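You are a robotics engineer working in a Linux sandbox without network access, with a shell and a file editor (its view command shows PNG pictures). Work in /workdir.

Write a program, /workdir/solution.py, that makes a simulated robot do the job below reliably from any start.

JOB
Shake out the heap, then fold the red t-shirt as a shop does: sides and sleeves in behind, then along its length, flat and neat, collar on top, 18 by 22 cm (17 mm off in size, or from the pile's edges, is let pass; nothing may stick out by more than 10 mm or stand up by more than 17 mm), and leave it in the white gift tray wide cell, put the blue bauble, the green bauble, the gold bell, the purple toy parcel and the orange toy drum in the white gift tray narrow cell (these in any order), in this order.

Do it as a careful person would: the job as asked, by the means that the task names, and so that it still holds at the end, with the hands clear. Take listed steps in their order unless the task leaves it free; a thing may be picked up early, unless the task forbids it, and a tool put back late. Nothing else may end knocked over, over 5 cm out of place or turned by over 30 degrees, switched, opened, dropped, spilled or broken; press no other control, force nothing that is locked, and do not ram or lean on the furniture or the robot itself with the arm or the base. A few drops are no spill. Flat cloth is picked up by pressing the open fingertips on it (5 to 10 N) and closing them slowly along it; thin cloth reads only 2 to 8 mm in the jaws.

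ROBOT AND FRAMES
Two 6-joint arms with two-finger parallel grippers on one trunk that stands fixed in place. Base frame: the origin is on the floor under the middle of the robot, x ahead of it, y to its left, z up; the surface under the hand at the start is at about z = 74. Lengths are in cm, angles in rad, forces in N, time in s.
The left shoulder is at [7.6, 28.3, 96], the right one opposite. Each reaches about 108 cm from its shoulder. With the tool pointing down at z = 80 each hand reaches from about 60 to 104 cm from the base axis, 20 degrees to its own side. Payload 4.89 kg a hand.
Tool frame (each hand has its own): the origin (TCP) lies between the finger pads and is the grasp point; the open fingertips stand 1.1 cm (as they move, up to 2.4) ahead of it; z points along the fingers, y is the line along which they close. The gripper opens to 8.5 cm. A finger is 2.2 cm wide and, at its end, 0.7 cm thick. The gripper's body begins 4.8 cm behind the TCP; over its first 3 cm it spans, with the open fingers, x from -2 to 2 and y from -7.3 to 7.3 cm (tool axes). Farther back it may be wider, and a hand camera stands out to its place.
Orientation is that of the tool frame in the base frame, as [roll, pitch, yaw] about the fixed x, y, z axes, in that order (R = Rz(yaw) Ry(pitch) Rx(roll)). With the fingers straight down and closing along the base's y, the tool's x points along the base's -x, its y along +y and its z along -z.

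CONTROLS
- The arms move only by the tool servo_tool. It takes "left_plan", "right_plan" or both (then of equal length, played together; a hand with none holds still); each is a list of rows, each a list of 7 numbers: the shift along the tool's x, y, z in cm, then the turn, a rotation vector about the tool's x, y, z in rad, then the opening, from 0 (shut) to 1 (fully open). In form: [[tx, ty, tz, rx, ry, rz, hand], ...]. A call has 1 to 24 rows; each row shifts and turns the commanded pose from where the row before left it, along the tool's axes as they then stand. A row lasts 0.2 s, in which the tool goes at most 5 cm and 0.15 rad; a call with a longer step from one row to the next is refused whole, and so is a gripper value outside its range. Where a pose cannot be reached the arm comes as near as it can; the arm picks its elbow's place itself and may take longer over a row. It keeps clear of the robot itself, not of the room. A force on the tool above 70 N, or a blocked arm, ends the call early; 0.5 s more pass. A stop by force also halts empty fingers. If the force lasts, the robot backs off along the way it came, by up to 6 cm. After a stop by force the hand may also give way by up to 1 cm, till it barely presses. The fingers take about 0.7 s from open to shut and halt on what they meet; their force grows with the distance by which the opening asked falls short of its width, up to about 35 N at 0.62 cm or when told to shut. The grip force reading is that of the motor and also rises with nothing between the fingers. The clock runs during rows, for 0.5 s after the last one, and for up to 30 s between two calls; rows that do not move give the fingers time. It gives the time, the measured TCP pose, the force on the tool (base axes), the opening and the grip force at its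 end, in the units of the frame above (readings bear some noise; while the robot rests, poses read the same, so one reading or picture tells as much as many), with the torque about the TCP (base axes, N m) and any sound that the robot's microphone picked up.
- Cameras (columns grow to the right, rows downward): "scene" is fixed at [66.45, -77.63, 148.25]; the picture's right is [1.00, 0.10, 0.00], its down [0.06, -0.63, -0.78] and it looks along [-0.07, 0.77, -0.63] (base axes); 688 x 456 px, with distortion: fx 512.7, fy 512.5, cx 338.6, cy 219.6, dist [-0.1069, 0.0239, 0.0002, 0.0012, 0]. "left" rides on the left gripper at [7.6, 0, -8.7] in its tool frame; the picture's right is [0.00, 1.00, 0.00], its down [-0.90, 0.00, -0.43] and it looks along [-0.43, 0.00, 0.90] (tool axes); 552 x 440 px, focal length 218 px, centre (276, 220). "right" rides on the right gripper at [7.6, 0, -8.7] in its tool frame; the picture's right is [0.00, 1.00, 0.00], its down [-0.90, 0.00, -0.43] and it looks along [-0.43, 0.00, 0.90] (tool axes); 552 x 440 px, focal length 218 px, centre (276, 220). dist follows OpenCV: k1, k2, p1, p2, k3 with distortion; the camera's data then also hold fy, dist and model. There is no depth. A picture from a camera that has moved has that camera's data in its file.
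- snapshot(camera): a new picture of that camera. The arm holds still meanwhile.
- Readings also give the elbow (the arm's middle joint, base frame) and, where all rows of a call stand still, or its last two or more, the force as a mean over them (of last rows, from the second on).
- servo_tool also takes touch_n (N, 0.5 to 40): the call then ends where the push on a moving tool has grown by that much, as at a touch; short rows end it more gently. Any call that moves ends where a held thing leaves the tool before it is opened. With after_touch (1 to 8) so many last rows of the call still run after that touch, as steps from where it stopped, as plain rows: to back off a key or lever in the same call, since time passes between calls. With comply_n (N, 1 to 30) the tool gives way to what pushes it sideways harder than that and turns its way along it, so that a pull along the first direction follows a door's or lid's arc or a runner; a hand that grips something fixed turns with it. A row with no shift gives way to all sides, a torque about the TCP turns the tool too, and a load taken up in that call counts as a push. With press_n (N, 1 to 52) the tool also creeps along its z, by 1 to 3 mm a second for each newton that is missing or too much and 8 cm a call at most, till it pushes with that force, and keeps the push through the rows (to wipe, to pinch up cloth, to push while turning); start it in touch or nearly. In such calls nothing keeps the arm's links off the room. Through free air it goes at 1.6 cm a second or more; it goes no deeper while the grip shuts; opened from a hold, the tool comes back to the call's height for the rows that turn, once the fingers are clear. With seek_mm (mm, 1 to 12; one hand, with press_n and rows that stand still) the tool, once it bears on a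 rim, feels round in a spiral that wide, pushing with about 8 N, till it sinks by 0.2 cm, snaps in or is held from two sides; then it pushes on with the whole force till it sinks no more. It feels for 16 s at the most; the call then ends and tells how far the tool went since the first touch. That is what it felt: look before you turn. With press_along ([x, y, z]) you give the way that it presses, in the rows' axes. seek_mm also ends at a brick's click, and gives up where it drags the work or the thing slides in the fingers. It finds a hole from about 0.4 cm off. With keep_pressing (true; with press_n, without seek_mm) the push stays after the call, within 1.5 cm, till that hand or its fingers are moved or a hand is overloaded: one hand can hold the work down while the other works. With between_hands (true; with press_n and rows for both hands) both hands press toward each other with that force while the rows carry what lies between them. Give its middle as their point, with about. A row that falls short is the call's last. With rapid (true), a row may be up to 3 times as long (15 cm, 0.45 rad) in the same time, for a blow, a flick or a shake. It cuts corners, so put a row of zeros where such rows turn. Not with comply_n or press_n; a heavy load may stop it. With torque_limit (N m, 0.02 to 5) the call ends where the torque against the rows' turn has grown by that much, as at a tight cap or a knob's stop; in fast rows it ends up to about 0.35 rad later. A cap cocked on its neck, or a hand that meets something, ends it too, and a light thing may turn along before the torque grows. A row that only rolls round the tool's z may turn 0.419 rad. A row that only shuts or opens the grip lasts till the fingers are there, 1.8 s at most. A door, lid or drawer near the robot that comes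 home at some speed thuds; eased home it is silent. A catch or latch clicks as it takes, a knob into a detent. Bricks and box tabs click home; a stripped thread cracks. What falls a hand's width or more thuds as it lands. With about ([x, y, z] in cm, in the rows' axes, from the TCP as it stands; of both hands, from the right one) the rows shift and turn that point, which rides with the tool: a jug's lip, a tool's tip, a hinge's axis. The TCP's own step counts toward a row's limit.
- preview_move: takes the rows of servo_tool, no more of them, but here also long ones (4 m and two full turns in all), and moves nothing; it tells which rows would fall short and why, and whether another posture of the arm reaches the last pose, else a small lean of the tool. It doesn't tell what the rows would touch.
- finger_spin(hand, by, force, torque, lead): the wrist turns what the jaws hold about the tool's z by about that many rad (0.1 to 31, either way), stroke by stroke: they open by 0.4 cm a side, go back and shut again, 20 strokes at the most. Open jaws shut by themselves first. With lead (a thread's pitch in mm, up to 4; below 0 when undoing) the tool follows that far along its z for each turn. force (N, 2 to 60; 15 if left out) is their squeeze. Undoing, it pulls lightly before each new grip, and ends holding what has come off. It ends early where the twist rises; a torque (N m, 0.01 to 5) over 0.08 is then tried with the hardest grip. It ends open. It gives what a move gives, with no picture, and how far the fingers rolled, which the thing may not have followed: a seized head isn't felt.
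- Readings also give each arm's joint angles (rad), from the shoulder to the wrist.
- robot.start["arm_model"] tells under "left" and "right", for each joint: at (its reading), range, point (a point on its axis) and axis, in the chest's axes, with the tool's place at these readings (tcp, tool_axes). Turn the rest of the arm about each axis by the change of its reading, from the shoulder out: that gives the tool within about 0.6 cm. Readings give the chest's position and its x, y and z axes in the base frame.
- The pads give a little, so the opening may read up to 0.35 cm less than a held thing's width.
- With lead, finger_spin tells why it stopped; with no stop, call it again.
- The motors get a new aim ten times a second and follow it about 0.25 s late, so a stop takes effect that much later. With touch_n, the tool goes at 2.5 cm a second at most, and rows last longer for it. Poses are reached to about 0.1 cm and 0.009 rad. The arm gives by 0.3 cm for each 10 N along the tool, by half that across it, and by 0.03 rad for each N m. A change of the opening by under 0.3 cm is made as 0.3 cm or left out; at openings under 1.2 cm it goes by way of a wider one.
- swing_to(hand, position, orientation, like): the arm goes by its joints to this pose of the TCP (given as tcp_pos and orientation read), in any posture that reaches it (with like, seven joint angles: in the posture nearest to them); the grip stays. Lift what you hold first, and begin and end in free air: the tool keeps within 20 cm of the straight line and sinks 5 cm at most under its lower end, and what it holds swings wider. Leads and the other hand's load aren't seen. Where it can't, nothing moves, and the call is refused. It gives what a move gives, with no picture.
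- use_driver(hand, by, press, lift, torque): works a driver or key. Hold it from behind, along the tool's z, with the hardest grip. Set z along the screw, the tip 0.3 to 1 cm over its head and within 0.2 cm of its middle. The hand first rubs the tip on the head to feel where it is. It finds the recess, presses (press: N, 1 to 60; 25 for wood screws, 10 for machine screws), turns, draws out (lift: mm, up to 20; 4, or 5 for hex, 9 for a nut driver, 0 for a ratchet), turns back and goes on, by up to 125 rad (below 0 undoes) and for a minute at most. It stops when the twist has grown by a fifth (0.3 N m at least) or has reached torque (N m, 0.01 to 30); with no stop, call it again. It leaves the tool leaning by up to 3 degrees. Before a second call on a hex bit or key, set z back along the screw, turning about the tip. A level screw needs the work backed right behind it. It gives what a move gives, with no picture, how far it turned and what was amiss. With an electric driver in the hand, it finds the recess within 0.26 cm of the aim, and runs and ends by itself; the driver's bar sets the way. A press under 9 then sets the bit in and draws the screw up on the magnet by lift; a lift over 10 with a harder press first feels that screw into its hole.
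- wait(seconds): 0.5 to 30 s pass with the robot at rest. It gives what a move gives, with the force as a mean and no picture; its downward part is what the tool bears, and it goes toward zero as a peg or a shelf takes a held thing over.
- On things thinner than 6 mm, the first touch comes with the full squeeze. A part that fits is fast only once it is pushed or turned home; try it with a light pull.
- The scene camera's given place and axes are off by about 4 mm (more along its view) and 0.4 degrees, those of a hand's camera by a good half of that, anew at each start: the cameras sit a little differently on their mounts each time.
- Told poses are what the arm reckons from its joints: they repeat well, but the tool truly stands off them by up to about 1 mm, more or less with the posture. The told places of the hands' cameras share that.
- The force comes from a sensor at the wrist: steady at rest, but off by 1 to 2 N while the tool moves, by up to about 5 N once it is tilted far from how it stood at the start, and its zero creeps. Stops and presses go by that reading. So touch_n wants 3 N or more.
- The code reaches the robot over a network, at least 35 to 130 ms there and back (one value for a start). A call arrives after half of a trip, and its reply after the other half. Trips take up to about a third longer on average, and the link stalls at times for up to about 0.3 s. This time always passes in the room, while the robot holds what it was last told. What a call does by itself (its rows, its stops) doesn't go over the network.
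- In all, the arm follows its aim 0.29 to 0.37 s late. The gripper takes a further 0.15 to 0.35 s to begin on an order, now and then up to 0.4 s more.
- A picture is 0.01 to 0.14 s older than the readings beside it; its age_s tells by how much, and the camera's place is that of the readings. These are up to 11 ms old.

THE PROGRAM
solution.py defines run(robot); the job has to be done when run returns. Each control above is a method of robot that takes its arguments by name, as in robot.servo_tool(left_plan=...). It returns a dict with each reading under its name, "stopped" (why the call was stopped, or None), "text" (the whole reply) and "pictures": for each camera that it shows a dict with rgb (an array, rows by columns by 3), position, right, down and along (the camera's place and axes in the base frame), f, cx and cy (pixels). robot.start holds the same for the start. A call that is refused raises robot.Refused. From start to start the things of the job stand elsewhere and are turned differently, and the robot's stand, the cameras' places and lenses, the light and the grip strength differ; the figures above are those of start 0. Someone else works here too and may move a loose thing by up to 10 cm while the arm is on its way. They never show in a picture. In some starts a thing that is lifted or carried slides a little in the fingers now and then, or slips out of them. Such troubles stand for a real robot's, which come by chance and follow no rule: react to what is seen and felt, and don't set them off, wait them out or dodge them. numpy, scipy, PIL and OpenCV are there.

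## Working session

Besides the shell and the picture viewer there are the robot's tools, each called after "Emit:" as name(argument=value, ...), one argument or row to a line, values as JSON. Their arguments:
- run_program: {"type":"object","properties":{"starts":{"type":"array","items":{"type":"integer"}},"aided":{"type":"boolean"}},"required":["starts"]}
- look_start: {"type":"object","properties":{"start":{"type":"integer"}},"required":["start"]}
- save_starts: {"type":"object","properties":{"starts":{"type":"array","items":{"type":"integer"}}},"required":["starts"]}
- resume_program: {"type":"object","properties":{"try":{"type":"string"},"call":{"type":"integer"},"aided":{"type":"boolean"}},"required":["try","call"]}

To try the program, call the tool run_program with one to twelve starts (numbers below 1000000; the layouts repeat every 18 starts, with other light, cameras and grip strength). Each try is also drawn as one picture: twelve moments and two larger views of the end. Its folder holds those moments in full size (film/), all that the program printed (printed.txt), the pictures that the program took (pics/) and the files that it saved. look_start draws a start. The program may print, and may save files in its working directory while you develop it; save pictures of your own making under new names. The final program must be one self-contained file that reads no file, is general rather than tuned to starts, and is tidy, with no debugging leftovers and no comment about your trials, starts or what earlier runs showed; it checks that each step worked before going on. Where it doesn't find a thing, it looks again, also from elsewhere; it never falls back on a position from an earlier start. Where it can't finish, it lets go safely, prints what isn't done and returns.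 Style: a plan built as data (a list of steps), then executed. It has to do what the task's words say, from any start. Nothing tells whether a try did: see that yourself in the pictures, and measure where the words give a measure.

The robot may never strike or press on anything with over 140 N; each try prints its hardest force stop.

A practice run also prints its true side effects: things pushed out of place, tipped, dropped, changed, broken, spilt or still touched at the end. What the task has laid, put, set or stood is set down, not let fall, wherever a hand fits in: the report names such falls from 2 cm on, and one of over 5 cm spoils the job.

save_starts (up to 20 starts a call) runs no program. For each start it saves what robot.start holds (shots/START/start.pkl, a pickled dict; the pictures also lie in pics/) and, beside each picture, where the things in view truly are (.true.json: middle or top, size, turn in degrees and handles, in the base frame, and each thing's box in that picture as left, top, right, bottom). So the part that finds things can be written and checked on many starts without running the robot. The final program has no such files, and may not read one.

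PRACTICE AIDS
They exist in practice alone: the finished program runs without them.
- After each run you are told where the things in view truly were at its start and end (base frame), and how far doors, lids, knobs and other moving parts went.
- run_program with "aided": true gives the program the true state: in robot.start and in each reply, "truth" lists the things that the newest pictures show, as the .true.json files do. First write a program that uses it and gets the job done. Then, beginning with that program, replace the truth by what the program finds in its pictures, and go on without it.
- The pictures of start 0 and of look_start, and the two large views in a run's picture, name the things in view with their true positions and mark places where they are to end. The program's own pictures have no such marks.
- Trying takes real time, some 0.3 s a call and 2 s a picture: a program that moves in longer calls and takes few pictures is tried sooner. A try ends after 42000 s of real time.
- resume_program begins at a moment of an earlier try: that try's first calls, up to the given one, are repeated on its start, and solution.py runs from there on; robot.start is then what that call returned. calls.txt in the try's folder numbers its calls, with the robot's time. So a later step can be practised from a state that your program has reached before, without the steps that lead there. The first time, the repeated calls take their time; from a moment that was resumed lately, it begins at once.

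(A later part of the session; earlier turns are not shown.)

```bash
cd /workdir && ls -la . src dev && wc -l src/* && cat src/a_arms.py
```

```text
.:
total 72
drwxr-xr-x  8 agent agent  4096 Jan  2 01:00 .
drwxr-xr-x 22 root  root   4096 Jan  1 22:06 ..
drwxr-xr-x  3 agent agent  4096 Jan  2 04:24 dev
drwxr-xr-x  2 agent agent  4096 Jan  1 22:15 pics
drwxr-xr-x 47 agent agent  4096 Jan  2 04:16 runs
drwxr-xr-x 20 agent agent  4096 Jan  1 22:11 shots
-rw-r--r--  1 agent agent 38840 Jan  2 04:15 solution.py
drwxr-xr-x  2 agent agent  4096 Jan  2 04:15 src
drwxr-xr-x  3 agent agent  4096 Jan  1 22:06 start0

dev:
total 140
drwxr-xr-x 3 agent agent 4096 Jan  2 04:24 .
drwxr-xr-x 8 agent agent 4096 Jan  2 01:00 ..
-rw-r--r-- 1 agent agent  277 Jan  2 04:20 T.py
-rw-r--r-- 1 agent agent 4606 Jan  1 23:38 base.py
-rw-r--r-- 1 agent agent  188 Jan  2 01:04 build.sh
-rw-r--r-- 1 agent agent 1940 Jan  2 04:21 cols.py
-rw-r--r-- 1 agent agent 3905 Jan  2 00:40 common.py
-rw-r--r-- 1 agent agent  652 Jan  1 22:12 e1.py
-rw-r--r-- 1 agent agent  537 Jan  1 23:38 e10.py
-rw-r--r-- 1 agent agent  505 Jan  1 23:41 e11.py
-rw-r--r-- 1 agent agent  348 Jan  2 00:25 e12.py
-rw-r--r-- 1 agent agent 1068 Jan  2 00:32 e13.py
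-rw-r--r-- 1 agent agent 1028 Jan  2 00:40 e14.py
-rw-r--r-- 1 agent agent  896 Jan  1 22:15 e2.py
-rw-r--r-- 1 agent agent 1995 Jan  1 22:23 e3.py
-rw-r--r-- 1 agent agent  692 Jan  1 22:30 e4.py
-rw-r--r-- 1 agent agent 1050 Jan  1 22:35 e5.py
-rw-r--r-- 1 agent agent  835 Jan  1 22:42 e6.py
-rw-r--r-- 1 agent agent 4119 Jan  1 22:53 e7.py
-rw-r--r-- 1 agent agent  263 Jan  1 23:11 e8.py
-rw-r--r-- 1 agent agent  390 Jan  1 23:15 e9.py
-rw-r--r-- 1 agent agent 2150 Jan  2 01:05 fake.py
-rw-r--r-- 1 agent agent 1235 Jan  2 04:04 height.py
-rw-r--r-- 1 agent agent  160 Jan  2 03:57 last.sh
-rw-r--r-- 1 agent agent  215 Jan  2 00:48 lg.sh
-rw-r--r-- 1 agent agent  838 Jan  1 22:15 mont.py
-rw-r--r-- 1 agent agent  429 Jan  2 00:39 ov.py
-rw-r--r-- 1 agent agent 1269 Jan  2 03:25 pile.py
-rw-r--r-- 1 agent agent  445 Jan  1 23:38 see5.py
drwxr-xr-x 2 agent agent 4096 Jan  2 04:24 src_018
-rw-r--r-- 1 agent agent 1343 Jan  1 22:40 tools.py
-rw-r--r-- 1 agent agent 1160 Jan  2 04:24 tvis.py
-rw-r--r-- 1 agent agent 1106 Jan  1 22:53 which.py

src:
total 72
drwxr-xr-x 2 agent agent  4096 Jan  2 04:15 .
drwxr-xr-x 8 agent agent  4096 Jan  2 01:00 ..
-rw-r--r-- 1 agent agent  9492 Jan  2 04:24 a_arms.py
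-rw-r--r-- 1 agent agent 19058 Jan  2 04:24 b_see.py
-rw-r--r-- 1 agent agent 16224 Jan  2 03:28 c_cloth.py
-rw-r--r-- 1 agent agent   623 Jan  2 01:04 dbg.py
-rw-r--r-- 1 agent agent  2232 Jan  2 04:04 x_hang.py
-rw-r--r-- 1 agent agent  1641 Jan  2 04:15 x_prev.py
-rw-r--r-- 1 agent agent   283 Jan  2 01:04 z_main.py
  211 src/a_arms.py
  357 src/b_see.py
  292 src/c_cloth.py
   13 src/dbg.py
   44 src/x_hang.py
   28 src/x_prev.py
   13 src/z_main.py
  958 total
"""Spread and fold the red t-shirt, lay it in the gift tray's wide cell, and fill the narrow cell.

Lengths are in cm, angles in rad, forces in N; places are in the base frame.
"""
from collections import namedtuple

import cv2
import numpy as np
from scipy import ndimage, optimize
from scipy.spatial.transform import Rotation
import time  #D
T0 = time.time()  #D
def log(*a):  #D
    with open("log.txt", "a") as f:  #D
        print(*[np.round(v, 2).tolist() if isinstance(v, (np.ndarray, float, np.floating)) else v for v in a], file=f)  #D

HANDS = ("left", "right")
TABLE = 74.0
JAW = 8.5                   # widest opening
FINGERTIP = 2.4             # how far the shut fingertips stand ahead of the TCP
EMPTY = 0.08                # shut jaws that read less than this hold nothing
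ARM_BASE = {"left": np.array([6.0, 42.0, 96.0]), "right": np.array([6.0, -42.0, 96.0])}
ARM_SPAN = 80.0             # usable length of upper arm plus forearm
AHEAD, LEFT = np.array([1.0, 0.0]), np.array([0.0, 1.0])


class Trouble(Exception):
    """A step did not work; the message says what was seen or felt."""


# ------------------------------------------------------------------ geometry

def unit(v):
    return np.asarray(v, float) / max(np.linalg.norm(v), 1e-9)


def normal(v):
    return np.array([-v[1], v[0]])


def heading(angle):
    return np.array([np.cos(angle), np.sin(angle)])


def bearing(v):
    return float(np.arctan2(v[1], v[0]))


def turn(vector):
    return Rotation.from_rotvec(vector).as_matrix()


def fingers_down(yaw=0.0, pitch=0.0):
    """Tool orientation. At yaw 0 the jaws close along y and the camera is on the robot's side;
    a positive pitch swings the fingertips away from the camera."""
    return turn([0, 0, yaw]) @ np.diag([-1.0, 1.0, -1.0]) @ turn([0, -pitch, 0])


def fingertip(axes):
    """From the TCP to the lowest edge of the fingertips."""
    return FINGERTIP * axes[..., 2] - 1.1 * np.clip(axes[..., 2, :1] / 0.3, -1, 1) * axes[..., 0]


def tcp_over(spot, height, axes):
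    """The TCP that brings the fingertips `height` above `spot` on the table."""
    return np.array([spot[0], spot[1], TABLE + height]) - fingertip(axes)


def strain(hand, spot, height, choices):
    """For each orientation: by how much it would overstretch the arm, cramp it, or dip the hand's body."""
    fingers = choices[..., 2]
    wrist = tcp_over(spot, height, choices) - 24.2 * fingers
    distance = {h: np.linalg.norm((wrist - ARM_BASE[h])[:, :2], axis=1) for h in HANDS}
    wrist = wrist - ARM_BASE[hand]
    offset = np.sign(ARM_BASE[hand][1]) * np.arcsin(np.minimum(1, 13.4 / distance[hand]))
    plane = np.arctan2(wrist[:, 1], wrist[:, 0]) + offset
    out = np.stack([np.cos(plane), np.sin(plane), 0 * plane], 1)
    back = np.cross(fingers, np.cross((0, 0, 1), out))
    joint = wrist - 10.0 * back / np.maximum(np.linalg.norm(back, axis=1, keepdims=True), 1e-6)
    faults = [np.hypot((joint * out).sum(1), joint[:, 2]) - ARM_SPAN,
              30 * (np.arccos(-fingers[:, 2].clip(-1, 1)) - min(1.3, 0.62 + 0.07 * height)),
              *((32 if h == hand else 38) - distance[h] for h in HANDS)]
    return np.maximum(faults, 0).sum(0)


LEANS = np.mgrid[-43:44, -43:44].reshape(2, -1).T * 0.03
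LEAN_TURNS = turn(LEANS @ np.array([[0, -1, 0], [1, 0, 0]]))


def within_reach(hand, spot, height, axes, hinge=(0, 0)):
    """The pose over `spot`, leaning no more than the arm needs (about `hinge` if that will do)."""
    choices = LEAN_TURNS @ axes
    best = choices[np.argmin(strain(hand, spot, height, choices) + (LEANS ** 2).sum(1) + 2 * (LEANS @ hinge) ** 2)]
    return tcp_over(spot, height, best), best


def square_on(hand, spot, yaw, pitch=0.0):
    """The orientation nearest to this one in which the arm can set both fingertips down on `spot`."""
    changes = np.mgrid[-10:11, -16:17].reshape(2, -1).T * 0.05
    choices = np.array([fingers_down(*angles) for angles in changes + (yaw, pitch)])
    return choices[np.argmin(strain(hand, spot, 3.0, choices) + changes ** 2 @ (2, 1))]


# ------------------------------------------------------------------ the arms

class Arms:
    """Moves the hands along waypoints (tcp, axes, opening); what is left out or None stays as it is."""

    def __init__(self, robot):
        self.robot = robot
        self.reading = robot.start
        self.asked = {h: min(JAW, self.opening(h)) for h in HANDS}
        self.holding = set()

    def tcp(self, hand):
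        return np.array(self.reading[hand + "_tcp_pos"], float)

    def axes(self, hand):
        return Rotation.from_euler("xyz", self.reading[hand + "_orientation"]).as_matrix()

    def spot(self, hand):
        return (self.tcp(hand) + fingertip(self.axes(hand)))[:2]

    def height(self, hand):
        return (self.tcp(hand) + fingertip(self.axes(hand)))[2] - TABLE

    def opening(self, hand):
        return self.reading[hand + "_opening"]

    def picture(self, camera):
        return self.robot.snapshot(camera=camera)["pictures"][camera]

    def say(self, tag):  #D
        r = self.reading  #D
        log("  ", tag, "t=%.0f/%.0f" % (r["clock"], time.time() - T0), *["%s%s F%s o=%.2f g=%.0f" % (h[0], np.round(r[h + "_tcp_pos"], 1).tolist(), np.round(r[h + "_contact_force"]).astype(int).tolist(), r[h + "_opening"], r[h + "_grip_force"]) for h in HANDS])  #D
    def truth(self, name="red t-shirt"):  #D
        for t in self.robot.snapshot(camera="scene").get("truth", []) or []:  #D
            if t["name"] == name:  #D
                log("     TRUE", t["own_corners"], "neck", t["neck"], "top", t["top_z"], "open", t["lies_open"])  #D

    @staticmethod
    def plans(rows):
        return {h + "_plan": [[*map(float, row[:6]), float(np.clip(row[6] / JAW, 0, 1))] for row in rows[h]]
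                for h in rows}

    def send(self, rows, **options):
        """One call of the servo; raises Trouble when something held is lost."""
        try:
            self.reading = self.robot.servo_tool(**self.plans(rows), **options)
        except self.robot.Refused as refusal:
            raise Trouble(f"a move was refused: {refusal}") from None
        self.asked.update({h: rows[h][-1][6] for h in rows})
        if self.reading["stopped"] and "as much as was asked" not in self.reading["stopped"]: log("   STOP", self.reading["stopped"][:120])  #D
        lost = [h for h in self.holding if self.opening(h) < EMPTY]
        self.holding -= set(lost)
        if lost:
            self.say("lost")  #D
            raise Trouble(f"the {lost[0]} hand lost what it held")

    def track(self, ways, step, swing):
        """Cuts the hands' waypoints into equally many poses, each one row from the one before."""
        poses = {h: [(self.tcp(h), self.axes(h), self.asked[h])] for h in ways}
        for goals in zip(*ways.values()):
            legs = {}
            for h, goal in zip(ways, goals):
                here = poses[h][-1]
                there = [old if new is None else new for old, new in zip(here, (*goal, None, None))]
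                legs[h] = (here, np.asarray(there[0], float) - here[0],
                           Rotation.from_matrix(here[1].T @ there[1]).as_rotvec(), there[2] - here[2])
            count = max(max(np.linalg.norm(shift) / step, np.linalg.norm(twist) / swing, 1)
                        for _, shift, twist, _ in legs.values())
            for share in np.linspace(0, 1, int(np.ceil(count)) + 1)[1:]:
                for h, (here, shift, twist, widen) in legs.items():
                    poses[h].append((here[0] + shift * share, here[1] @ turn(twist * share), here[2] + widen * share))
        return poses

    @staticmethod
    def rows(poses):
        return [[*(a[1].T @ (b[0] - a[0])), *Rotation.from_matrix(a[1].T @ b[1]).as_rotvec(), b[2]]
                for a, b in zip(poses, poses[1:])]

    def reaches(self, ways):
        """Whether the arms can follow these waypoints; nothing moves."""
        rows = {h: self.rows(poses) for h, poses in self.track(ways, np.inf, np.inf).items()}
        try:
            answer = self.robot.preview_move(**self.plans(rows))["text"]
        except self.robot.Refused:
            log("   PREVIEW refused")  #D
            return False
        if "fall short" in answer: log("   PREVIEW", answer[:260].replace("\n", " | "))  #D
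        return "fall short" not in answer

    def move(self, ways, step=4.6, swing=0.135, **options):
        """Runs the waypoints of one or both hands together. With touch_n it tells whether it touched."""
        poses = self.track(ways, step, swing)
        last = len(next(iter(poses.values()))) - 1
        for first in range(0, last, 24):
            end = min(first + 24, last)
            self.send({h: self.rows(poses[h][first:end + 1]) for h in poses}, **options)
            if "touch_n" in options and self.reading["stopped"]:
                return True
            for h in poses:
                miss = np.linalg.norm(self.tcp(h) - poses[h][end][0])
                if miss > 1.5:
                    self.say("SHORT"); log("     want", *[poses[k][end][0] for k in poses], [l[:200] for l in self.reading["text"].split("\n") if "reach" in l or "block" in l])  #D
                    raise Trouble(f"the {h} hand stopped {miss:.0f} cm short")
        return False

    def set_jaws(self, openings, **options):
        self.holding -= {h for h, width in openings.items() if width > self.opening(h)}
        self.send({h: [[0] * 6 + [width]] for h, width in openings.items()}, **options)
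```

```bash
cd /workdir && cat src/b_see.py
```

```text
# ------------------------------------------------------------------ seeing

def pixel_of(picture, points):
    """Where points of the room lie in a hand camera's picture (column, row)."""
    ray = np.asarray(points, float) - picture["position"]
    depth = np.maximum(ray @ picture["along"], 1e-3)
    return np.stack([picture["cx"] + picture["f"] * (ray @ picture["right"]) / depth,
                     picture["cy"] + picture["f"] * (ray @ picture["down"]) / depth], -1) - 0.5


def disc(radius):
    return cv2.getStructuringElement(cv2.MORPH_ELLIPSE, (2 * radius + 1, 2 * radius + 1))


def largest(mask):
    labels, count = ndimage.label(mask)
    return labels == 1 + np.argmax(np.bincount(labels.ravel())[1:]) if count else mask


def hull(mask):
    corners = cv2.convexHull(np.argwhere(mask)[:, ::-1].astype(np.int32))
    return cv2.fillConvexPoly(np.zeros(mask.shape, np.uint8), corners, 1) > 0


class Chart:
    """A hand camera's picture redrawn as a plan of the table, at `height` above it."""

    def __init__(self, picture, centre, half, height=0.4, cell=0.2):
        self.cell, self.height, self.eye = cell, height, np.asarray(picture["position"], float) - (0, 0, TABLE)
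        self.corner = np.asarray(centre, float) - half
        size = np.round(2 * np.asarray(half) / cell).astype(int)
        self.places = self.corner + cell * np.moveaxis(np.indices(size), 0, -1)
        column, row = np.moveaxis(pixel_of(picture, np.dstack([self.places, np.full(size, TABLE + height)])), -1, 0)
        rows, columns = picture["rgb"].shape[:2]
        past_fingers = (row < 0.565 * rows) | ((abs(column - columns / 2) < 0.1 * columns) & (row < 0.8 * rows))
        self.seen = (column > 0) & (column < columns - 1) & (row > 0) & past_fingers
        self.rgb = cv2.remap(cv2.GaussianBlur(picture["rgb"].astype(np.float32), (0, 0), 0.7),
                             column.astype(np.float32), row.astype(np.float32), cv2.INTER_LINEAR)
        r, g, b = np.moveaxis(self.rgb / (self.rgb.sum(-1, keepdims=True) + 12), -1, 0)
        self.red = (r - g > 0.11) & (g - b < 0.05)
        self.green = (g - r > 0.055) & (g - b > -0.012)
        self.hue, self.saturation, _ = np.moveaxis(cv2.cvtColor(self.rgb / 255, cv2.COLOR_RGB2HSV), -1, 0)

    def coloured(self, hues, saturation):
        return (self.hue > hues[0]) & (self.hue < hues[1]) & (self.saturation > saturation) & self.seen

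    def opened(self, mask, radius):
        return cv2.morphologyEx(mask.astype(np.uint8), cv2.MORPH_OPEN, disc(round(radius / self.cell))) > 0

    def closed(self, mask, radius):
        return cv2.morphologyEx(mask.astype(np.uint8), cv2.MORPH_CLOSE, disc(round(radius / self.cell))) > 0

    def area(self, mask):
        return float(mask.sum()) * self.cell ** 2

    def read(self, layer, places):
        """The values of a layer of this chart at places on the table."""
        index = np.moveaxis((np.asarray(places) - self.corner) / self.cell, -1, 0)
        return ndimage.map_coordinates(layer.astype(np.float32), index, order=1)


class Mat:
    """The green mat: its middle, and the bounds of the part that nothing else stands on."""

    def __init__(self, chart):
        free = largest(chart.opened(ndimage.binary_fill_holes(chart.closed(chart.green | chart.red, 0.6)), 3.0))
        if chart.area(free & chart.green) < 600:
            raise Trouble("no green mat in view")
        x, y = chart.places[free].T
        (self.near, end), (self.right, self.left) = np.percentile(x, [0.3, 99.7]), np.percentile(y, [0.3, 99.7])
        self.centre = np.array([self.near + end, self.right + self.left]) / 2
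        lanes = abs(chart.places[0, :, 1] - self.centre[1] - 3) < 20
        self.far = float(np.percentile(np.where(free, chart.places[..., 0], 0).max(0)[lanes], 2))
        self.whole = bool(chart.seen[ndimage.binary_dilation(free, iterations=4)].mean() > 0.985)

    def covers(self, places, margin=0.5):
        x, y = np.moveaxis(places, -1, 0)
        return (x > self.near - 1.5 + margin) & (x < self.far + 1 - margin) & (abs(y - self.centre[1]) < (self.left - self.right) / 2 - margin)


class Tray:
    """The gift tray, found by the bright lines of its rim. Its own axes run along and across the cells."""

    RIM, FLOOR = 4.0, 0.4
    HALF, WALLS = 13.9, (-15.05, -8.8, 15.05)
    LINES = np.vstack([np.linspace((-HALF, WALLS[0]), (-HALF, WALLS[2]), 60),
                       np.linspace((HALF, WALLS[0]), (HALF, WALLS[2]), 60),
                       np.linspace(np.c_[[-HALF] * 3, WALLS], np.c_[[HALF] * 3, WALLS], 56).reshape(-1, 2)])

    def __init__(self, picture, near):
        chart = Chart(picture, near, (30, 30), self.RIM)
        light = np.log(chart.rgb.min(-1) + 20)
        lines = cv2.morphologyEx(light, cv2.MORPH_TOPHAT, disc(3)).clip(0, 0.15) / 0.15 * chart.seen
        lines = cv2.GaussianBlur(lines.astype(np.float32), (0, 0), 1.0)
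        guesses = []
        for angle in np.r_[-0.6:0.61:0.03, np.pi - 0.6:np.pi + 0.61:0.03]:
            pattern = np.zeros((211, 211), np.float32)
            pattern[tuple(np.round(self.placed(self.LINES, (0, 0, angle)) / chart.cell + 105).astype(int).T)] = 1
            _, score, _, (column, row) = cv2.minMaxLoc(cv2.matchTemplate(np.pad(lines, 30), pattern, cv2.TM_CCORR))
            guesses.append((score, *chart.places[row + 75, column + 75], angle))
        start = np.array(max(guesses)[1:])
        self.pose = optimize.minimize(lambda pose: -chart.read(lines, self.placed(self.LINES, pose)).mean(), start,
                                      method="Nelder-Mead",
                                      options=dict(initial_simplex=np.vstack([start, start + np.diag([0.2, 0.2, 0.01])]))).x
        rim = self.placed(self.LINES, self.pose)
        self.score, self.shown = chart.read(lines, rim).sum() / max(1, chart.read(chart.seen, rim).sum()), chart.read(chart.seen, rim).mean()  #D
        if chart.read(lines, rim).sum() < 0.4 * max(chart.read(chart.seen, rim).sum(), 0.6 * len(rim)):
            raise Trouble("no gift tray in view")
        self.centre = self.pose[:2]
        self.along = heading(self.pose[2]) * np.sign(np.cos(self.pose[2]))
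        self.narrow, self.wide = self.placed(np.c_[(0, 0), np.convolve(self.WALLS, (0.5, 0.5), "valid")], self.pose)

    @staticmethod
    def placed(points, pose):
        return np.asarray(pose[:2]) + points @ np.array([heading(pose[2]), normal(heading(pose[2]))])

    def holds(self, cell, places, margin):
        """Whether places lie in a cell (0 narrow, 1 wide), at least `margin` from its walls."""
        along, across = (np.subtract(places, self.centre) @ way for way in (heading(self.pose[2]), normal(heading(self.pose[2]))))
        return (abs(along) < self.HALF - margin) & (across > self.WALLS[cell] + margin) & (across < self.WALLS[cell + 1] - margin)

    def covers(self, places, margin=0.5):
        return self.holds(1, places, margin)


class Shirt:
    """The shirt's outline in a chart and the star of its print; `ground` is the mat or the tray."""

    def __init__(self, chart, ground):
        self.chart, self.ground = chart, ground
        red, free = chart.opened(chart.red & chart.seen, 0.4), ground.covers(chart.places)
        if chart.area(red & free) < 40:
            raise Trouble("no red shirt in view")
        pale = chart.rgb[..., 1] > 1.9 * np.median(chart.rgb[red & free][:, 1])
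        motif = chart.opened(pale & ~chart.green & free, 0.4)
        if isinstance(ground, Tray):
            motif &= hull(red & free)
        pieces, _ = ndimage.label(chart.closed(red | motif, 0.4))
        self.mask = ndimage.binary_fill_holes(pieces == np.argmax(np.bincount(pieces[red & free])))
        self.print_area = chart.area(motif & self.mask)
        star = largest(chart.coloured((30, 65), 0.4) & self.mask)
        self.star = chart.places[star].mean(0) if chart.area(star) > 1.5 else None
        self.points = chart.places[self.mask]
        self.centre = self.points.mean(0)

    def tips(self):
        """The places within safe reach that stick out most, best first, each with the way it points."""
        points = self.points[self.ground.covers(self.points, 2.0 if isinstance(self.ground, Mat) else 5.0)]
        away = points - self.centre
        spread = np.linalg.norm(away, axis=1)
        found = []
        while spread.max(initial=0) > 0 and len(found) < 4:
            best = np.argmax(spread)
            found.append((points[best], unit(away[best])))
            spread[away @ found[-1][1] > 0.75 * spread] = 0
        if not found:
            raise Trouble("no part of the shirt lies where it can be pinched")
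        return found

    def purchase(self, near, outward, closing, width, radius=7.0):
        """The spot farthest `outward`, around `near`, at which both open fingertips stand on cloth."""
        around = self.points[np.linalg.norm(self.points - near, axis=1) < radius]
        feet = [closing * a * (width / 2 + 0.45) + normal(closing) * b for a in (-1, 0, 1) for b in (-0.8, 0, 0.8)]
        margin = 0.3 if isinstance(self.ground, Mat) else 2.5
        around = around[np.all([(self.chart.read(self.mask, around + foot) > 0.5) & self.ground.covers(around + foot, margin)
                                for foot in feet], 0)]
        if not len(around):
            raise Trouble("no cloth to pinch where a corner should be")
        return around[np.argmax(around @ outward - 0.15 * np.linalg.norm(around - near, axis=1))]


# The flat shirt: across from its middle, and down from the tips of its collar.
HALF_OUTLINE = [(0, 1.3), (3, 0.9), (5, 0), (9, 2.0), (13.3, 4.5), (23.8, 9.2), (19.5, 18), (16, 16.5), (16, 42.2)]
OUTLINE = np.array(HALF_OUTLINE + [(-a, b) for a, b in HALF_OUTLINE[::-1]])
LENGTH, BODY_WIDTH = 42.2, 32.0
CORNERS = {"hem": ((16, 42.2), (0.7, 0.7)), "sleeves": ((23.8, 9.2), (0.97, -0.25))}    # place, way it points


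class Drape:
    """The flat shirt with one crease along `line`, fitted to the outline of a shirt laid down by two hands."""

    FINE, ORIGIN = 0.25, np.array([-26.0, -2.0])

    def __init__(self, shirt, line, trail):
        self.shirt, self.line, self.trail = shirt, line, trail
        pattern = np.zeros((210, 190), np.uint8)
        cv2.fillPoly(pattern, [np.round((OUTLINE - self.ORIGIN) / self.FINE).astype(np.int32)[:, ::-1]], 1)
        self.pattern = cv2.GaussianBlur(pattern.astype(np.float32), (0, 0), 1.6)
        self.grid = np.moveaxis(np.mgrid[-36:37, -5:53], 0, -1).astype(float)
        self.outline = cv2.GaussianBlur(shirt.mask.astype(np.float32), (0, 0), 2.0)
        target = self.seen(0.0, 0.0)
        along = (target * self.grid[..., 0]).sum() / target.sum()
        guesses = []
        for angle in np.arange(0, 2 * np.pi, np.pi / 24):
            depth = OUTLINE @ normal(heading(angle))
            for offset in np.arange(depth.min(), (depth.min() + depth.max()) / 2 + 1, 2.0):
                shift = (OUTLINE @ heading(angle)).mean()
                model = self.model(angle, offset, shift)
                shift += (model * self.grid[..., 0]).sum() / model.sum() - along
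                guesses.append((self.overlap(self.model(angle, offset, shift), target), angle, offset, shift))
        fits = [optimize.minimize(self.misfit, start, method="Nelder-Mead", options=dict(
                    maxfev=220, initial_simplex=np.vstack([start, start + np.diag([0.08, 1.5, 1.5, 0.05, 1.2])])))
                for start in (np.array([*guess[1:], 0, 0]) for guess in sorted(guesses)[-6:])]
        best = min(fits, key=lambda fit: fit.fun)
        self.match, self.fit = 1 - best.fun, best.x
        self.flat = self.model(*best.x[:3]).sum() > 0.95 * self.pattern.sum() * self.FINE ** 2

    def cloth_at(self, points):
        index = ((points - self.ORIGIN) / self.FINE).astype(np.float32)
        return cv2.remap(self.pattern, index[..., 1], index[..., 0], cv2.INTER_LINEAR)

    def model(self, angle, offset, shift):
        along, across = heading(angle), normal(heading(angle))
        foot, depth = (self.grid[..., :1] + shift) * along + offset * across, self.grid[..., 1:] * across
        both = np.maximum(self.cloth_at(foot + depth), self.cloth_at(foot - depth))
        return both * np.clip(self.grid[..., 1] + 0.5, 0, 1)

    def frame(self, skew, lag):
        trail = heading(bearing(self.trail) + skew)
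        return self.line + lag * trail, np.array([normal(trail), trail])

    def seen(self, skew, lag):
        origin, axes = self.frame(skew, lag)
        return self.shirt.chart.read(self.outline, origin + self.grid @ axes)

    @staticmethod
    def overlap(a, b):
        return np.minimum(a, b).sum() / np.maximum(a, b).sum()

    def misfit(self, fit):
        astray = max(0, abs(fit[3]) - 0.2) + 0.05 * max(0, abs(fit[4]) - 3)
        return 1 - self.overlap(self.model(*fit[:3]), self.seen(*fit[3:])) + astray

    def place(self, point):
        """Where a point of the flat shirt lies on the table."""
        angle, offset, shift = self.fit[:3]
        origin, axes = self.frame(*self.fit[3:])
        return origin + np.array([point @ heading(angle) - shift, abs(point @ normal(heading(angle)) - offset)]) @ axes

    def covered(self, point):
        """Whether another part of the shirt lies over or under this point of it."""
        across = normal(heading(self.fit[0]))
        depth = point @ across - self.fit[1]
        return abs(depth) > 4 and self.cloth_at((point - 2 * depth * across)[None, None])[0, 0] > 0.1

    def corners(self, kind):
        """Both hem corners or both sleeve tips as (place, way it points), or None if one is covered."""
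        found = []
        for side in (1, -1):
            corner, way = np.array(CORNERS[kind]) * (side, 1)
            inner = corner - 2.5 * way
            if self.covered(inner):
                return None
            pointing = self.place(inner) - self.place(inner - 4 * way)
            found.append((self.place(inner) + 2.5 * unit(pointing), unit(pointing)))
        return found


class Lay:
    """The edges of a shirt that lies straight, measured across (u) and down (v) in its own frame."""

    STEP = 0.1

    def __init__(self, shirt, down):
        if shirt.star is None:
            raise Trouble("the shirt's print does not show")
        self.shirt, self.down = shirt, unit(down)
        self.measure()
        self.neck, self.star = np.array([normal(self.down), self.down]) @ (shirt.star - shirt.centre)
        across = np.linspace(-6, 6, 49)
        shape = np.interp(abs(across), *np.array(HALF_OUTLINE[:5]).T)
        gaps = min((self.top(self.neck + shift + across) - shape for shift in np.linspace(-1, 1, 11)), key=np.std)
        self.collar, self.collar_error = gaps.mean(), gaps.std()
        self.hem = float(np.median(self.bottom(self.side(1, 1) / 2 + self.side(-1, 1) / 2 + across)))
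        self.length = self.hem - self.collar

    def measure(self):
        self.u = self.v = np.arange(-30, 30, self.STEP)
        places = self.place(self.u[:, None, None], self.v[None, :, None])
        cloth = self.shirt.chart.read(ndimage.gaussian_filter(self.shirt.mask * 1.0, 1.0), places) > 0.5
        self.sides = {-1: self.u[cloth.argmax(0)], 1: self.u[::-1][cloth[::-1].argmax(0)]}
        self.tops = np.where(cloth.any(1), self.v[cloth.argmax(1)], self.v[-1])
        self.bottoms = self.v[::-1][cloth[:, ::-1].argmax(1)]
        self.first, self.last = self.v[cloth.any(0)][[0, -1]]

    def straightened(self):
        """The same shirt, measured along the line from its star to the middle of its hem."""
        middle = (self.side(1, 1) + self.side(-1, 1)) / 2
        return Lay(self.shirt, self.place(middle, self.hem - 5) - self.shirt.star)

    def place(self, u, v):
        return self.shirt.centre + u * normal(self.down) + v * self.down

    def top(self, u):
        return np.interp(u, self.u, self.tops)

    def bottom(self, u):
        return np.interp(u, self.u, self.bottoms)

    def edge(self, side, start, end):
        """One side's edge between two shares of the length, counted from the collar."""
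        share = (self.v - self.first) / (self.last - self.first)
        return self.sides[side][(share >= start) & (share <= end)]

    def side(self, side, share):
        """Where one side's edge runs at a share of the length."""
        share = np.clip(share, 0.15, 0.88)
        return float(np.median(self.edge(side, share - 0.07, share + 0.07)))

    def width(self, share):
        return self.side(1, share) - self.side(-1, share)


# width and the height of its middle, its hues and least saturation, its place along the narrow cell
Trinket = namedtuple("Trinket", "width middle hues saturation slot")
TRINKETS = {
    "purple toy parcel": Trinket(3.0, 1.4, (248, 295), 0.28, 10.0),
    "orange toy drum": Trinket(3.0, 1.3, (10, 32), 0.52, -10.0),
    "gold bell": Trinket(3.2, 1.2, (33, 56), 0.55, 0.0),
    "blue bauble": Trinket(3.5, 1.8, (210, 238), 0.52, 5.0),
    "green bauble": Trinket(3.5, 1.8, (120, 158), 0.47, -5.0),
}


class Sighting:
    """A trinket in one picture: where it is if it stands as high as the tray's floor, and how it is turned."""

    def __init__(self, picture, name, near, half):
        trinket, drum = TRINKETS[name], "drum" in name
        chart = Chart(picture, near, half, Tray.FLOOR + trinket.middle, cell=0.1)
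        colour = chart.opened(chart.coloured(trinket.hues, trinket.saturation), 0.1)
        body = chart.opened(ndimage.binary_fill_holes(chart.closed(colour, 0.5)), 0.2 if drum else 0.9)
        pieces, count = ndimage.label(body)
        blobs = [hull(pieces == i + 1) for i in range(count)]
        blobs = [blob for blob in blobs if (1.0 if drum else 4.5) < chart.area(blob) < 24
                 and chart.seen[ndimage.binary_dilation(blob, iterations=2)].all()]
        if not blobs:
            raise Trouble(f"no {name} in view")
        blob = max(blobs, key=lambda blob: chart.saturation[blob & colour].sum())
        self.spot, self.eye, self.height = chart.places[blob].mean(0), chart.eye, chart.height
        self.area = chart.area(blob)  #D
        if drum:    # only its side is orange
            self.spot = self.spot + 0.33 * trinket.width * unit(self.spot - self.eye[:2])
        slope = np.dot(np.stack(np.gradient(cv2.GaussianBlur(chart.saturation, (0, 0), 1.2)), -1)[blob], (1, 1j))
        self.yaw = float(np.angle((slope ** 4 / (abs(slope) ** 2 + 1e-9)).sum()) / 4)

    def crossed(self, other):
        """With a sighting from elsewhere: the trinket's spot, and the height of what it stands on."""
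        mine, its = ((s.eye[:2] - s.spot) / (s.eye[2] - s.height) for s in (self, other))
        rise = (other.spot - self.spot) @ (mine - its) / ((mine - its) @ (mine - its))
        log("     crossed", self.spot, other.spot, "rise", rise, "areas", self.area, other.area)  #D
        if np.linalg.norm(self.spot - other.spot + rise * (mine - its)) > 0.7 or not -2 < rise < 5:
            raise Trouble("the trinket has moved")
        rise *= rise > 1.2
        return self.spot + rise * mine, Tray.FLOOR + rise
```

```bash
cd /workdir && cat src/c_cloth.py
```

```text
# ------------------------------------------------------------------ the job

STRIP_WIDTH = 17.4          # the side folds give a little when the strip is lifted
FOLD_BULGE = 0.65           # a side fold ends this far outside the line on which it was pinched
TOP_HALF = 20.4             # from the collar's tips to the line on which the strip is picked up
# A side fold as (inward from the fold line, height): up until the flap hangs, then out so that it trails.
SHOULDER_PATH = [(3, 5), (8, 10.5), (13.5, 14.5), (14, 13), (10.5, 9.5), (10, 6.8), (5.5, 5.2), (2.5, 3), (0, 0.7)]
HEM_PATH = [(2, 4), (6, 8), (10, 11), (11, 10), (11, 8.5), (10, 6.5), (5.5, 5.2), (2.5, 3), (0, 0.7)]


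class Job:
    """The steps of the plan. Each one checks its own result and raises Trouble if that is not right."""

    def __init__(self, robot):
        self.arms = Arms(robot)
        self.mat = None
        self.grasp = {}             # each hand's orientation when it took hold
        self.down = None            # from collar to hem, once the shirt lies flat

    # ---- looking

    def rest_pose(self, hand):
        spot = self.mat.centre + ((-6, 44) if hand == "left" else (-2, -6))
        return (*spot, 106), fingers_down(), JAW

    def view_from(self, hand, tcp, axes):
        """Takes a picture from this pose, with the other hand out of the way unless it is busy."""
        goals = {h: (tcp, axes, JAW) if h == hand else self.rest_pose(h) for h in HANDS if h not in self.arms.holding}
        self.arms.move({h: [self.raised(h), goal] for h, goal in goals.items()})
        return self.arms.picture(hand)

    def raised(self, hand):
        """The hand's pose, lifted clear of the things on the table."""
        arms = self.arms
        return within_reach(hand, arms.spot(hand), max(arms.height(hand), 9.0), arms.axes(hand))

    def find_mat(self):
        """Looks over the right half of the table, and again from over the mat if it was not all in view."""
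        spots = [np.array(spot, float) for spot in ((62, -30), (55, -10), (55, -50), (55, 10))]
        for _ in range(6):
            spot = spots.pop(0)
            self.arms.move({"right": [((*spot, 122), fingers_down(0, -0.2), JAW)],
                            "left": [((58, spot[1] + 50, 112), fingers_down(0, -0.2), JAW)]})
            self.arms.picture("left")  #D
            try:
                self.mat = Mat(Chart(self.arms.picture("right"), spot, (45, 60), height=0))
            except Trouble:
                spots.append(spot)
                continue
            log("mat", self.mat.near, self.mat.far, self.mat.right, self.mat.left, self.mat.whole)  #D
            if self.mat.whole or np.linalg.norm(self.mat.centre + (6, 0) - spot) < 4:
                return
            spots.insert(0, self.mat.centre + (6, 0))
        raise Trouble("the green mat was not found")

    def see_shirt(self, shift=(0, 0)):
        middle = np.array([self.mat.near + 24, self.mat.centre[1]]) + shift
        picture = self.view_from("right", (*(middle + (7, 0)), 117), fingers_down(0, -0.22))
        self.arms.truth()  #D
        return Shirt(Chart(picture, middle, (34, 42)), self.mat)

    # ---- handling cloth

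    def pinch(self, spots, width=2.5, force=6.0, depth=0.4, pitch=0.0):
        """Presses the open fingertips on the cloth and closes them; spots: hand -> (spot, closing, inward)."""
        arms = self.arms
        for attempt in range(3):
            poses = {}
            for hand, (spot, closing, inward) in spots.items():
                if hand not in arms.holding:
                    usual = -0.6 if hand == "left" else 0.6
                    yaw = usual + (bearing(closing) - usual) % np.pi - np.pi / 2
                    spot = spot + 0.8 * attempt * inward
                    poses[hand] = spot, within_reach(hand, spot, 6, fingers_down(yaw, pitch), closing)[1]
            arms.move({h: [(tcp_over(spot, 3 if attempt else 6, axes), axes, width), (tcp_over(spot, depth + 0.5, axes),)]
                       for h, (spot, axes) in poses.items()})
            arms.move({h: [(tcp_over(spot, -1.2, axes),)] for h, (spot, axes) in poses.items()}, step=0.5, touch_n=4)
            arms.set_jaws({h: 0 for h in poses}, press_n=force + attempt)
            arms.say("pinch")  #D
            for hand, (_, axes) in poses.items():
                self.grasp[hand] = axes
                if arms.opening(hand) > EMPTY:
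                    arms.holding.add(hand)
            if arms.holding >= set(spots):
                return
        raise Trouble("the fingers closed without cloth")

    def carry(self, paths, step=4.3, **options):
        """Takes the fingertips along paths of (spot, height), leaning the hands where their reach needs it."""
        arms = self.arms
        points = {h: np.array([[*spot, height] for spot, height in [(arms.spot(h), arms.height(h)), *path]])
                  for h, path in paths.items()}
        counts = np.ceil(np.max([np.linalg.norm(np.diff(p, axis=0), axis=1) for p in points.values()], 0) / step + 1e-6)
        shares = np.concatenate([leg + np.arange(1, n + 1) / n for leg, n in enumerate(counts)])
        points = {h: np.array([np.interp(shares, np.arange(len(p)), c) for c in p.T]).T for h, p in points.items()}
        hinges = [None] * len(shares) if len(paths) == 1 else map(unit, (points["left"] - points["right"])[:, :2])
        ways = {h: [] for h in paths}
        for i, hinge in enumerate(hinges):
            for h in paths:
                ways[h].append(within_reach(h, points[h][i, :2], points[h][i, 2], self.grasp[h], hinge))
        return arms.move(ways, step=4.9, **options)

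    def carry_level(self, path, apart, **options):
        """Carries with the hands side by side, `apart` from each other; the path is that of their middle."""
        self.carry({h: [(np.asarray(spot) + side * apart / 2 * LEFT, height) for spot, height in path]
                    for h, side in zip(HANDS, (1, -1))}, **options)

    def apart(self):
        return float(np.linalg.norm(self.arms.spot("left") - self.arms.spot("right")))

    def shake(self, stroke=7.0):
        rows = {h: [[*(self.arms.axes(h).T @ (0, 0, way * stroke)), 0, 0, 0, 0] for way in (-1, 1) * 3] + [[0] * 7]
                for h in self.arms.holding}
        self.arms.send(rows, rapid=True)

    def tighten(self, most):
        """Moves the hands apart until the cloth between them is taut."""
        arms = self.arms
        out = {h: np.array([0, side, 0.0]) for h, side in zip(HANDS, (1, -1))}
        arms.move({h: [(arms.tcp(h) + out[h] * most / 2,)] for h in HANDS}, step=0.5, touch_n=3.5)
        arms.say("taut")  #D
        return self.apart() - 0.8

    def release(self, width=3.0):
        self.arms.set_jaws({h: width for h in self.arms.holding})

    def let_go(self):
        """Sets down on the mat whatever cloth is still held, and opens the hands."""
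        arms = self.arms
        for _ in range(2):
            try:
                if arms.holding:
                    middle = np.mean([arms.spot(h) for h in arms.holding], 0)
                    goal = np.array([self.mat.near + 18, self.mat.centre[1] + 6])
                    if np.linalg.norm(goal - middle) > 12:
                        self.carry({h: [(arms.spot(h), 48), (arms.spot(h) - middle + goal, 48)] for h in arms.holding})
                    self.carry({h: [(arms.spot(h), 4)] for h in arms.holding})
                break
            except Trouble:
                continue
        arms.set_jaws({h: max(3.0, arms.opening(h)) for h in HANDS})
        arms.holding.clear()

    # ---- shaking out and spreading

    def shake_out(self, choice):
        """Hangs the shirt from one tip and shakes it, then gives the end that hung lowest to the other hand."""
        mat, shirt = self.mat, self.see_shirt()
        tips = shirt.tips()
        tip, way = tips[choice % len(tips)]
        self.pinch({"right": (shirt.purchase(tip, way, normal(way), 2.5), normal(way), -way)}, width=3.0)
        lane = mat.near + 18
        self.carry({"right": [(self.arms.spot("right"), 14), ((lane, mat.centre[1] + 8), 45), ((lane, mat.left - 8), 58)]})
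        self.shake()
        self.arms.truth()  #D
        self.carry({"right": [((lane, mat.left - 9), 52), ((lane, mat.right + 3), 9)]})
        picture = self.view_from("left", (lane, mat.left - 5, 104), fingers_down(-np.pi / 2, 0.2))
        shirt = Shirt(Chart(picture, (lane, mat.left - 16), (24, 24)), mat)
        self.arms.truth()  #D
        tip = shirt.points[np.argmax(np.linalg.norm(shirt.points - self.arms.spot("right"), axis=1))]
        way = unit(tip - shirt.points[np.linalg.norm(shirt.points - tip, axis=1) < 5].mean(0))
        log("end", tip, way)  #D
        self.pinch({"left": (shirt.purchase(tip, way, normal(way), 2.2), normal(way), -way)}, width=3.0)

    def take_corners(self, drape, kind):
        """Pinches both hem corners or both sleeve tips; returns the side of the hands on which the shirt lies."""
        corners = sorted(drape.corners(kind), key=lambda corner: corner[0] @ (0.5, -1))
        along = unit(corners[0][0] - corners[1][0])
        spots = {}
        for hand, (near, way) in zip(HANDS, corners):
            closing = normal(along) if kind == "hem" else normal(way)
            spots[hand] = drape.shirt.purchase(near, way, closing, 2.5), closing, -way
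        self.pinch(spots)
        for hand in HANDS:
            self.grasp[hand] = turn([0, 0, np.pi / 2 - bearing(along)]) @ self.grasp[hand]
        return np.sign((drape.shirt.centre - corners[0][0]) @ -normal(along))

    def lay_out(self, trail):
        """Stretches the shirt between both hands, shakes it, and draws it over the mat so that it trails flat."""
        arms, mat = self.arms, self.mat
        apart = min(self.apart(), 48) - 1.5
        middle = np.array([mat.near + (10 if trail < 0 else 26), mat.centre[1]])
        self.carry({h: [(arms.spot(h) + 0.08 * (middle - arms.spot(h)), 12), (middle + side * apart / 2 * LEFT, 44)]
                    for h, side in zip(HANDS, (1, -1))})
        self.shake()
        apart = self.tighten(54 - apart)
        hang = 39.5 if apart < 38 else 31.0
        spare = min(3.0, (mat.far - mat.near - LENGTH) / 2 - 0.3)
        low = mat.near + spare + (0 if spare > -0.5 else spare + 0.5)
        end = low + 2 if trail > 0 else low + hang + 0.9
        start = min(end + trail * (hang + 2), mat.far - 1.5)
        lane = min(mat.centre[1] + 3, mat.left - 5 - apart / 2)
        self.carry_level([((start, lane), hang + 7), ((start, lane), hang + 3), ((start - trail, lane), hang + 0.5),
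                          ((start - 4.5 * trail, lane), hang - 2.3), ((end + 3 * trail, lane), 3.5), ((end, lane), 0.9)], apart)
        arms.say("laid")  #D
        self.release()
        drape = Drape(self.see_shirt(), np.array([end - 1.5 * trail, lane]), trail * AHEAD)
        log("drape apart", apart, "match", drape.match, drape.fit, "flat", drape.flat, "motif", drape.shirt.motif, [k for k in CORNERS if drape.corners(k)])  #D
        DEBUG(drape)  #D
        return drape

    def lies_ready(self, drape):
        if not (drape.flat and drape.match > 0.87 and drape.shirt.face_up):
            return False
        lay = Lay(drape.shirt, drape.place(np.array([0, LENGTH])) - drape.place(np.zeros(2))).straightened()
        log("lay len", lay.length, "collar err", lay.collar_error, "widths", lay.width(0.55), lay.width(0.9), "down", lay.down, "neck off", lay.neck - (lay.side(1, 0.7) + lay.side(-1, 0.7)) / 2)  #D
        self.down, self.lay = lay.down, lay
        return (abs(lay.down[0]) > 0.97 and lay.length > LENGTH - 1.3 and lay.collar_error < 0.45
                and min(lay.width(0.55), lay.width(0.9)) > BODY_WIDTH - 2.8)

    def spread(self):
        """Shakes the heap out and lays it down, by better corners each time, until it lies flat and face up."""
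        drape, taken, heaps = None, [], 0
        for _ in range(16):
            try:
                kind = None
                if drape and drape.match > 0.84 and len(taken) < 6:
                    turn_over = not drape.shirt.face_up and taken[-1:] != ["turned"]
                    order = ("sleeves", "hem") if turn_over else ("hem", "sleeves")
                    kind = next((k for k in order if drape.corners(k)), None)
                log("round", kind, taken)  #D
                if kind:
                    turn_over = turn_over and kind == "sleeves" and bool(drape.corners("hem"))
                    trail = self.take_corners(drape, kind) * (-1 if turn_over else 1)
                    taken.append("turned" if turn_over else kind)
                else:
                    heaps, taken, trail = heaps + 1, [], -1
                    self.shake_out(choice=(heaps - 1) // 2)
                drape = self.lay_out(trail)
                if self.lies_ready(drape):
                    return
            except Trouble as trouble:
                print("Spreading again:", trouble)
                log("TROUBLE", trouble)  #D
                self.let_go()
                drape = None
        raise Trouble("the shirt would not lie flat")

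    # ---- folding

    def fold_side(self, name):
        """Lifts the shirt along one fold line and lays it back so that the side and sleeve trail under it."""
        lay, mat, first = self.lay, self.mat, name == "left"
        side = np.sign(normal(lay.down)[1]) * (1 if first else -1)
        out = side * normal(lay.down)
        if first:
            half = STRIP_WIDTH / 2 - FOLD_BULGE
            shoulder, hem = lay.neck + side * half, (lay.side(1, 1) + lay.side(-1, 1)) / 2 + side * half
        else:
            shoulder, hem = (lay.side(-side, share) + side * (STRIP_WIDTH - FOLD_BULGE) for share in (0, 1))
        ends = [(lay.place(shoulder, lay.top(shoulder) + 2.0), SHOULDER_PATH, lay.down),
                (lay.place(hem, lay.bottom(hem) - 2.2), HEM_PATH, -lay.down)]
        ends = dict(zip(HANDS, sorted(ends, key=lambda end: end[0][0])))
        line = ends["left"][0][1]
        drag = max(3.0, min(-16.0, mat.left - 5) - line) if first else 0.0
        before = max(0.0, drag - 4)
        self.pinch({h: (spot, out, inward) for h, (spot, _, inward) in ends.items()}, width=3.0)
        paths = {}
        for hand, (_, path, _) in ends.items():
            spot = self.arms.spot(hand)
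            paths[hand] = [(spot + before * out, 2.0)] + [(spot + (before - d) * out, h) for d, h in path]
            if first:
                paths[hand][-1:] = [(spot + before * out, 1.6), (spot + drag * out, 0.7)]
        self.carry(paths, step=3.5)
        self.release()
        self.lay = lay = Lay(self.see_shirt(), lay.down)
        edge = lay.edge(side, 0.09, 0.96)
        log("fold", name, "edge range", np.ptp(edge), "widths", *[lay.width(s) for s in (0.1, 0.3, 0.5, 0.7, 0.9)], "neck to edge", side * (lay.side(side, 0) - lay.neck), "len", lay.length, lay.collar_error)  #D
        DEBUG(lay)  #D

    def fold_into_tray(self):
        """Picks the strip up at half its length and draws it into the wide cell, the hem half underneath."""
        arms, lay = self.arms, self.lay
        cell = self.mat.centre + (0.5, 50.2)  #D
        side = np.sign(normal(lay.down)[1])
        spots = {h: (lay.place(lay.side(s, 0.5) - s * 2.0, lay.collar + TOP_HALF), lay.down, -s * normal(lay.down))
                 for h, s in zip(HANDS, (side, -side))}
        self.pinch(spots, width=4.0, force=8.0, depth=0.7)
        way = np.sign(lay.down[0])
        for hand in HANDS:
            self.grasp[hand] = turn([0, 0, -bearing(way * lay.down)]) @ self.grasp[hand]
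        apart, middle = self.apart() + 0.2, (arms.spot("left") + arms.spot("right")) / 2
        self.carry_level([(middle, 14), (middle, 28), (cell - 9 * way * AHEAD, 28)], apart)
        arms.picture("left"); arms.truth()  #D
        self.carry_level([(cell + way * x * AHEAD, height) for x, height in
                          ((-9, 22.5), (-12, 22.2), (-11.5, 20.5), (-8, 17.8), (0, 11.5), (7.5, 5.5), (11, 2.0))], apart, step=3.0)
        arms.say("laid")  #D
        self.release(2.4)
        picture = self.view_from("left", (*(cell + (6, 0)), 100), fingers_down(0, -0.3))
        arms.truth()  #D
```

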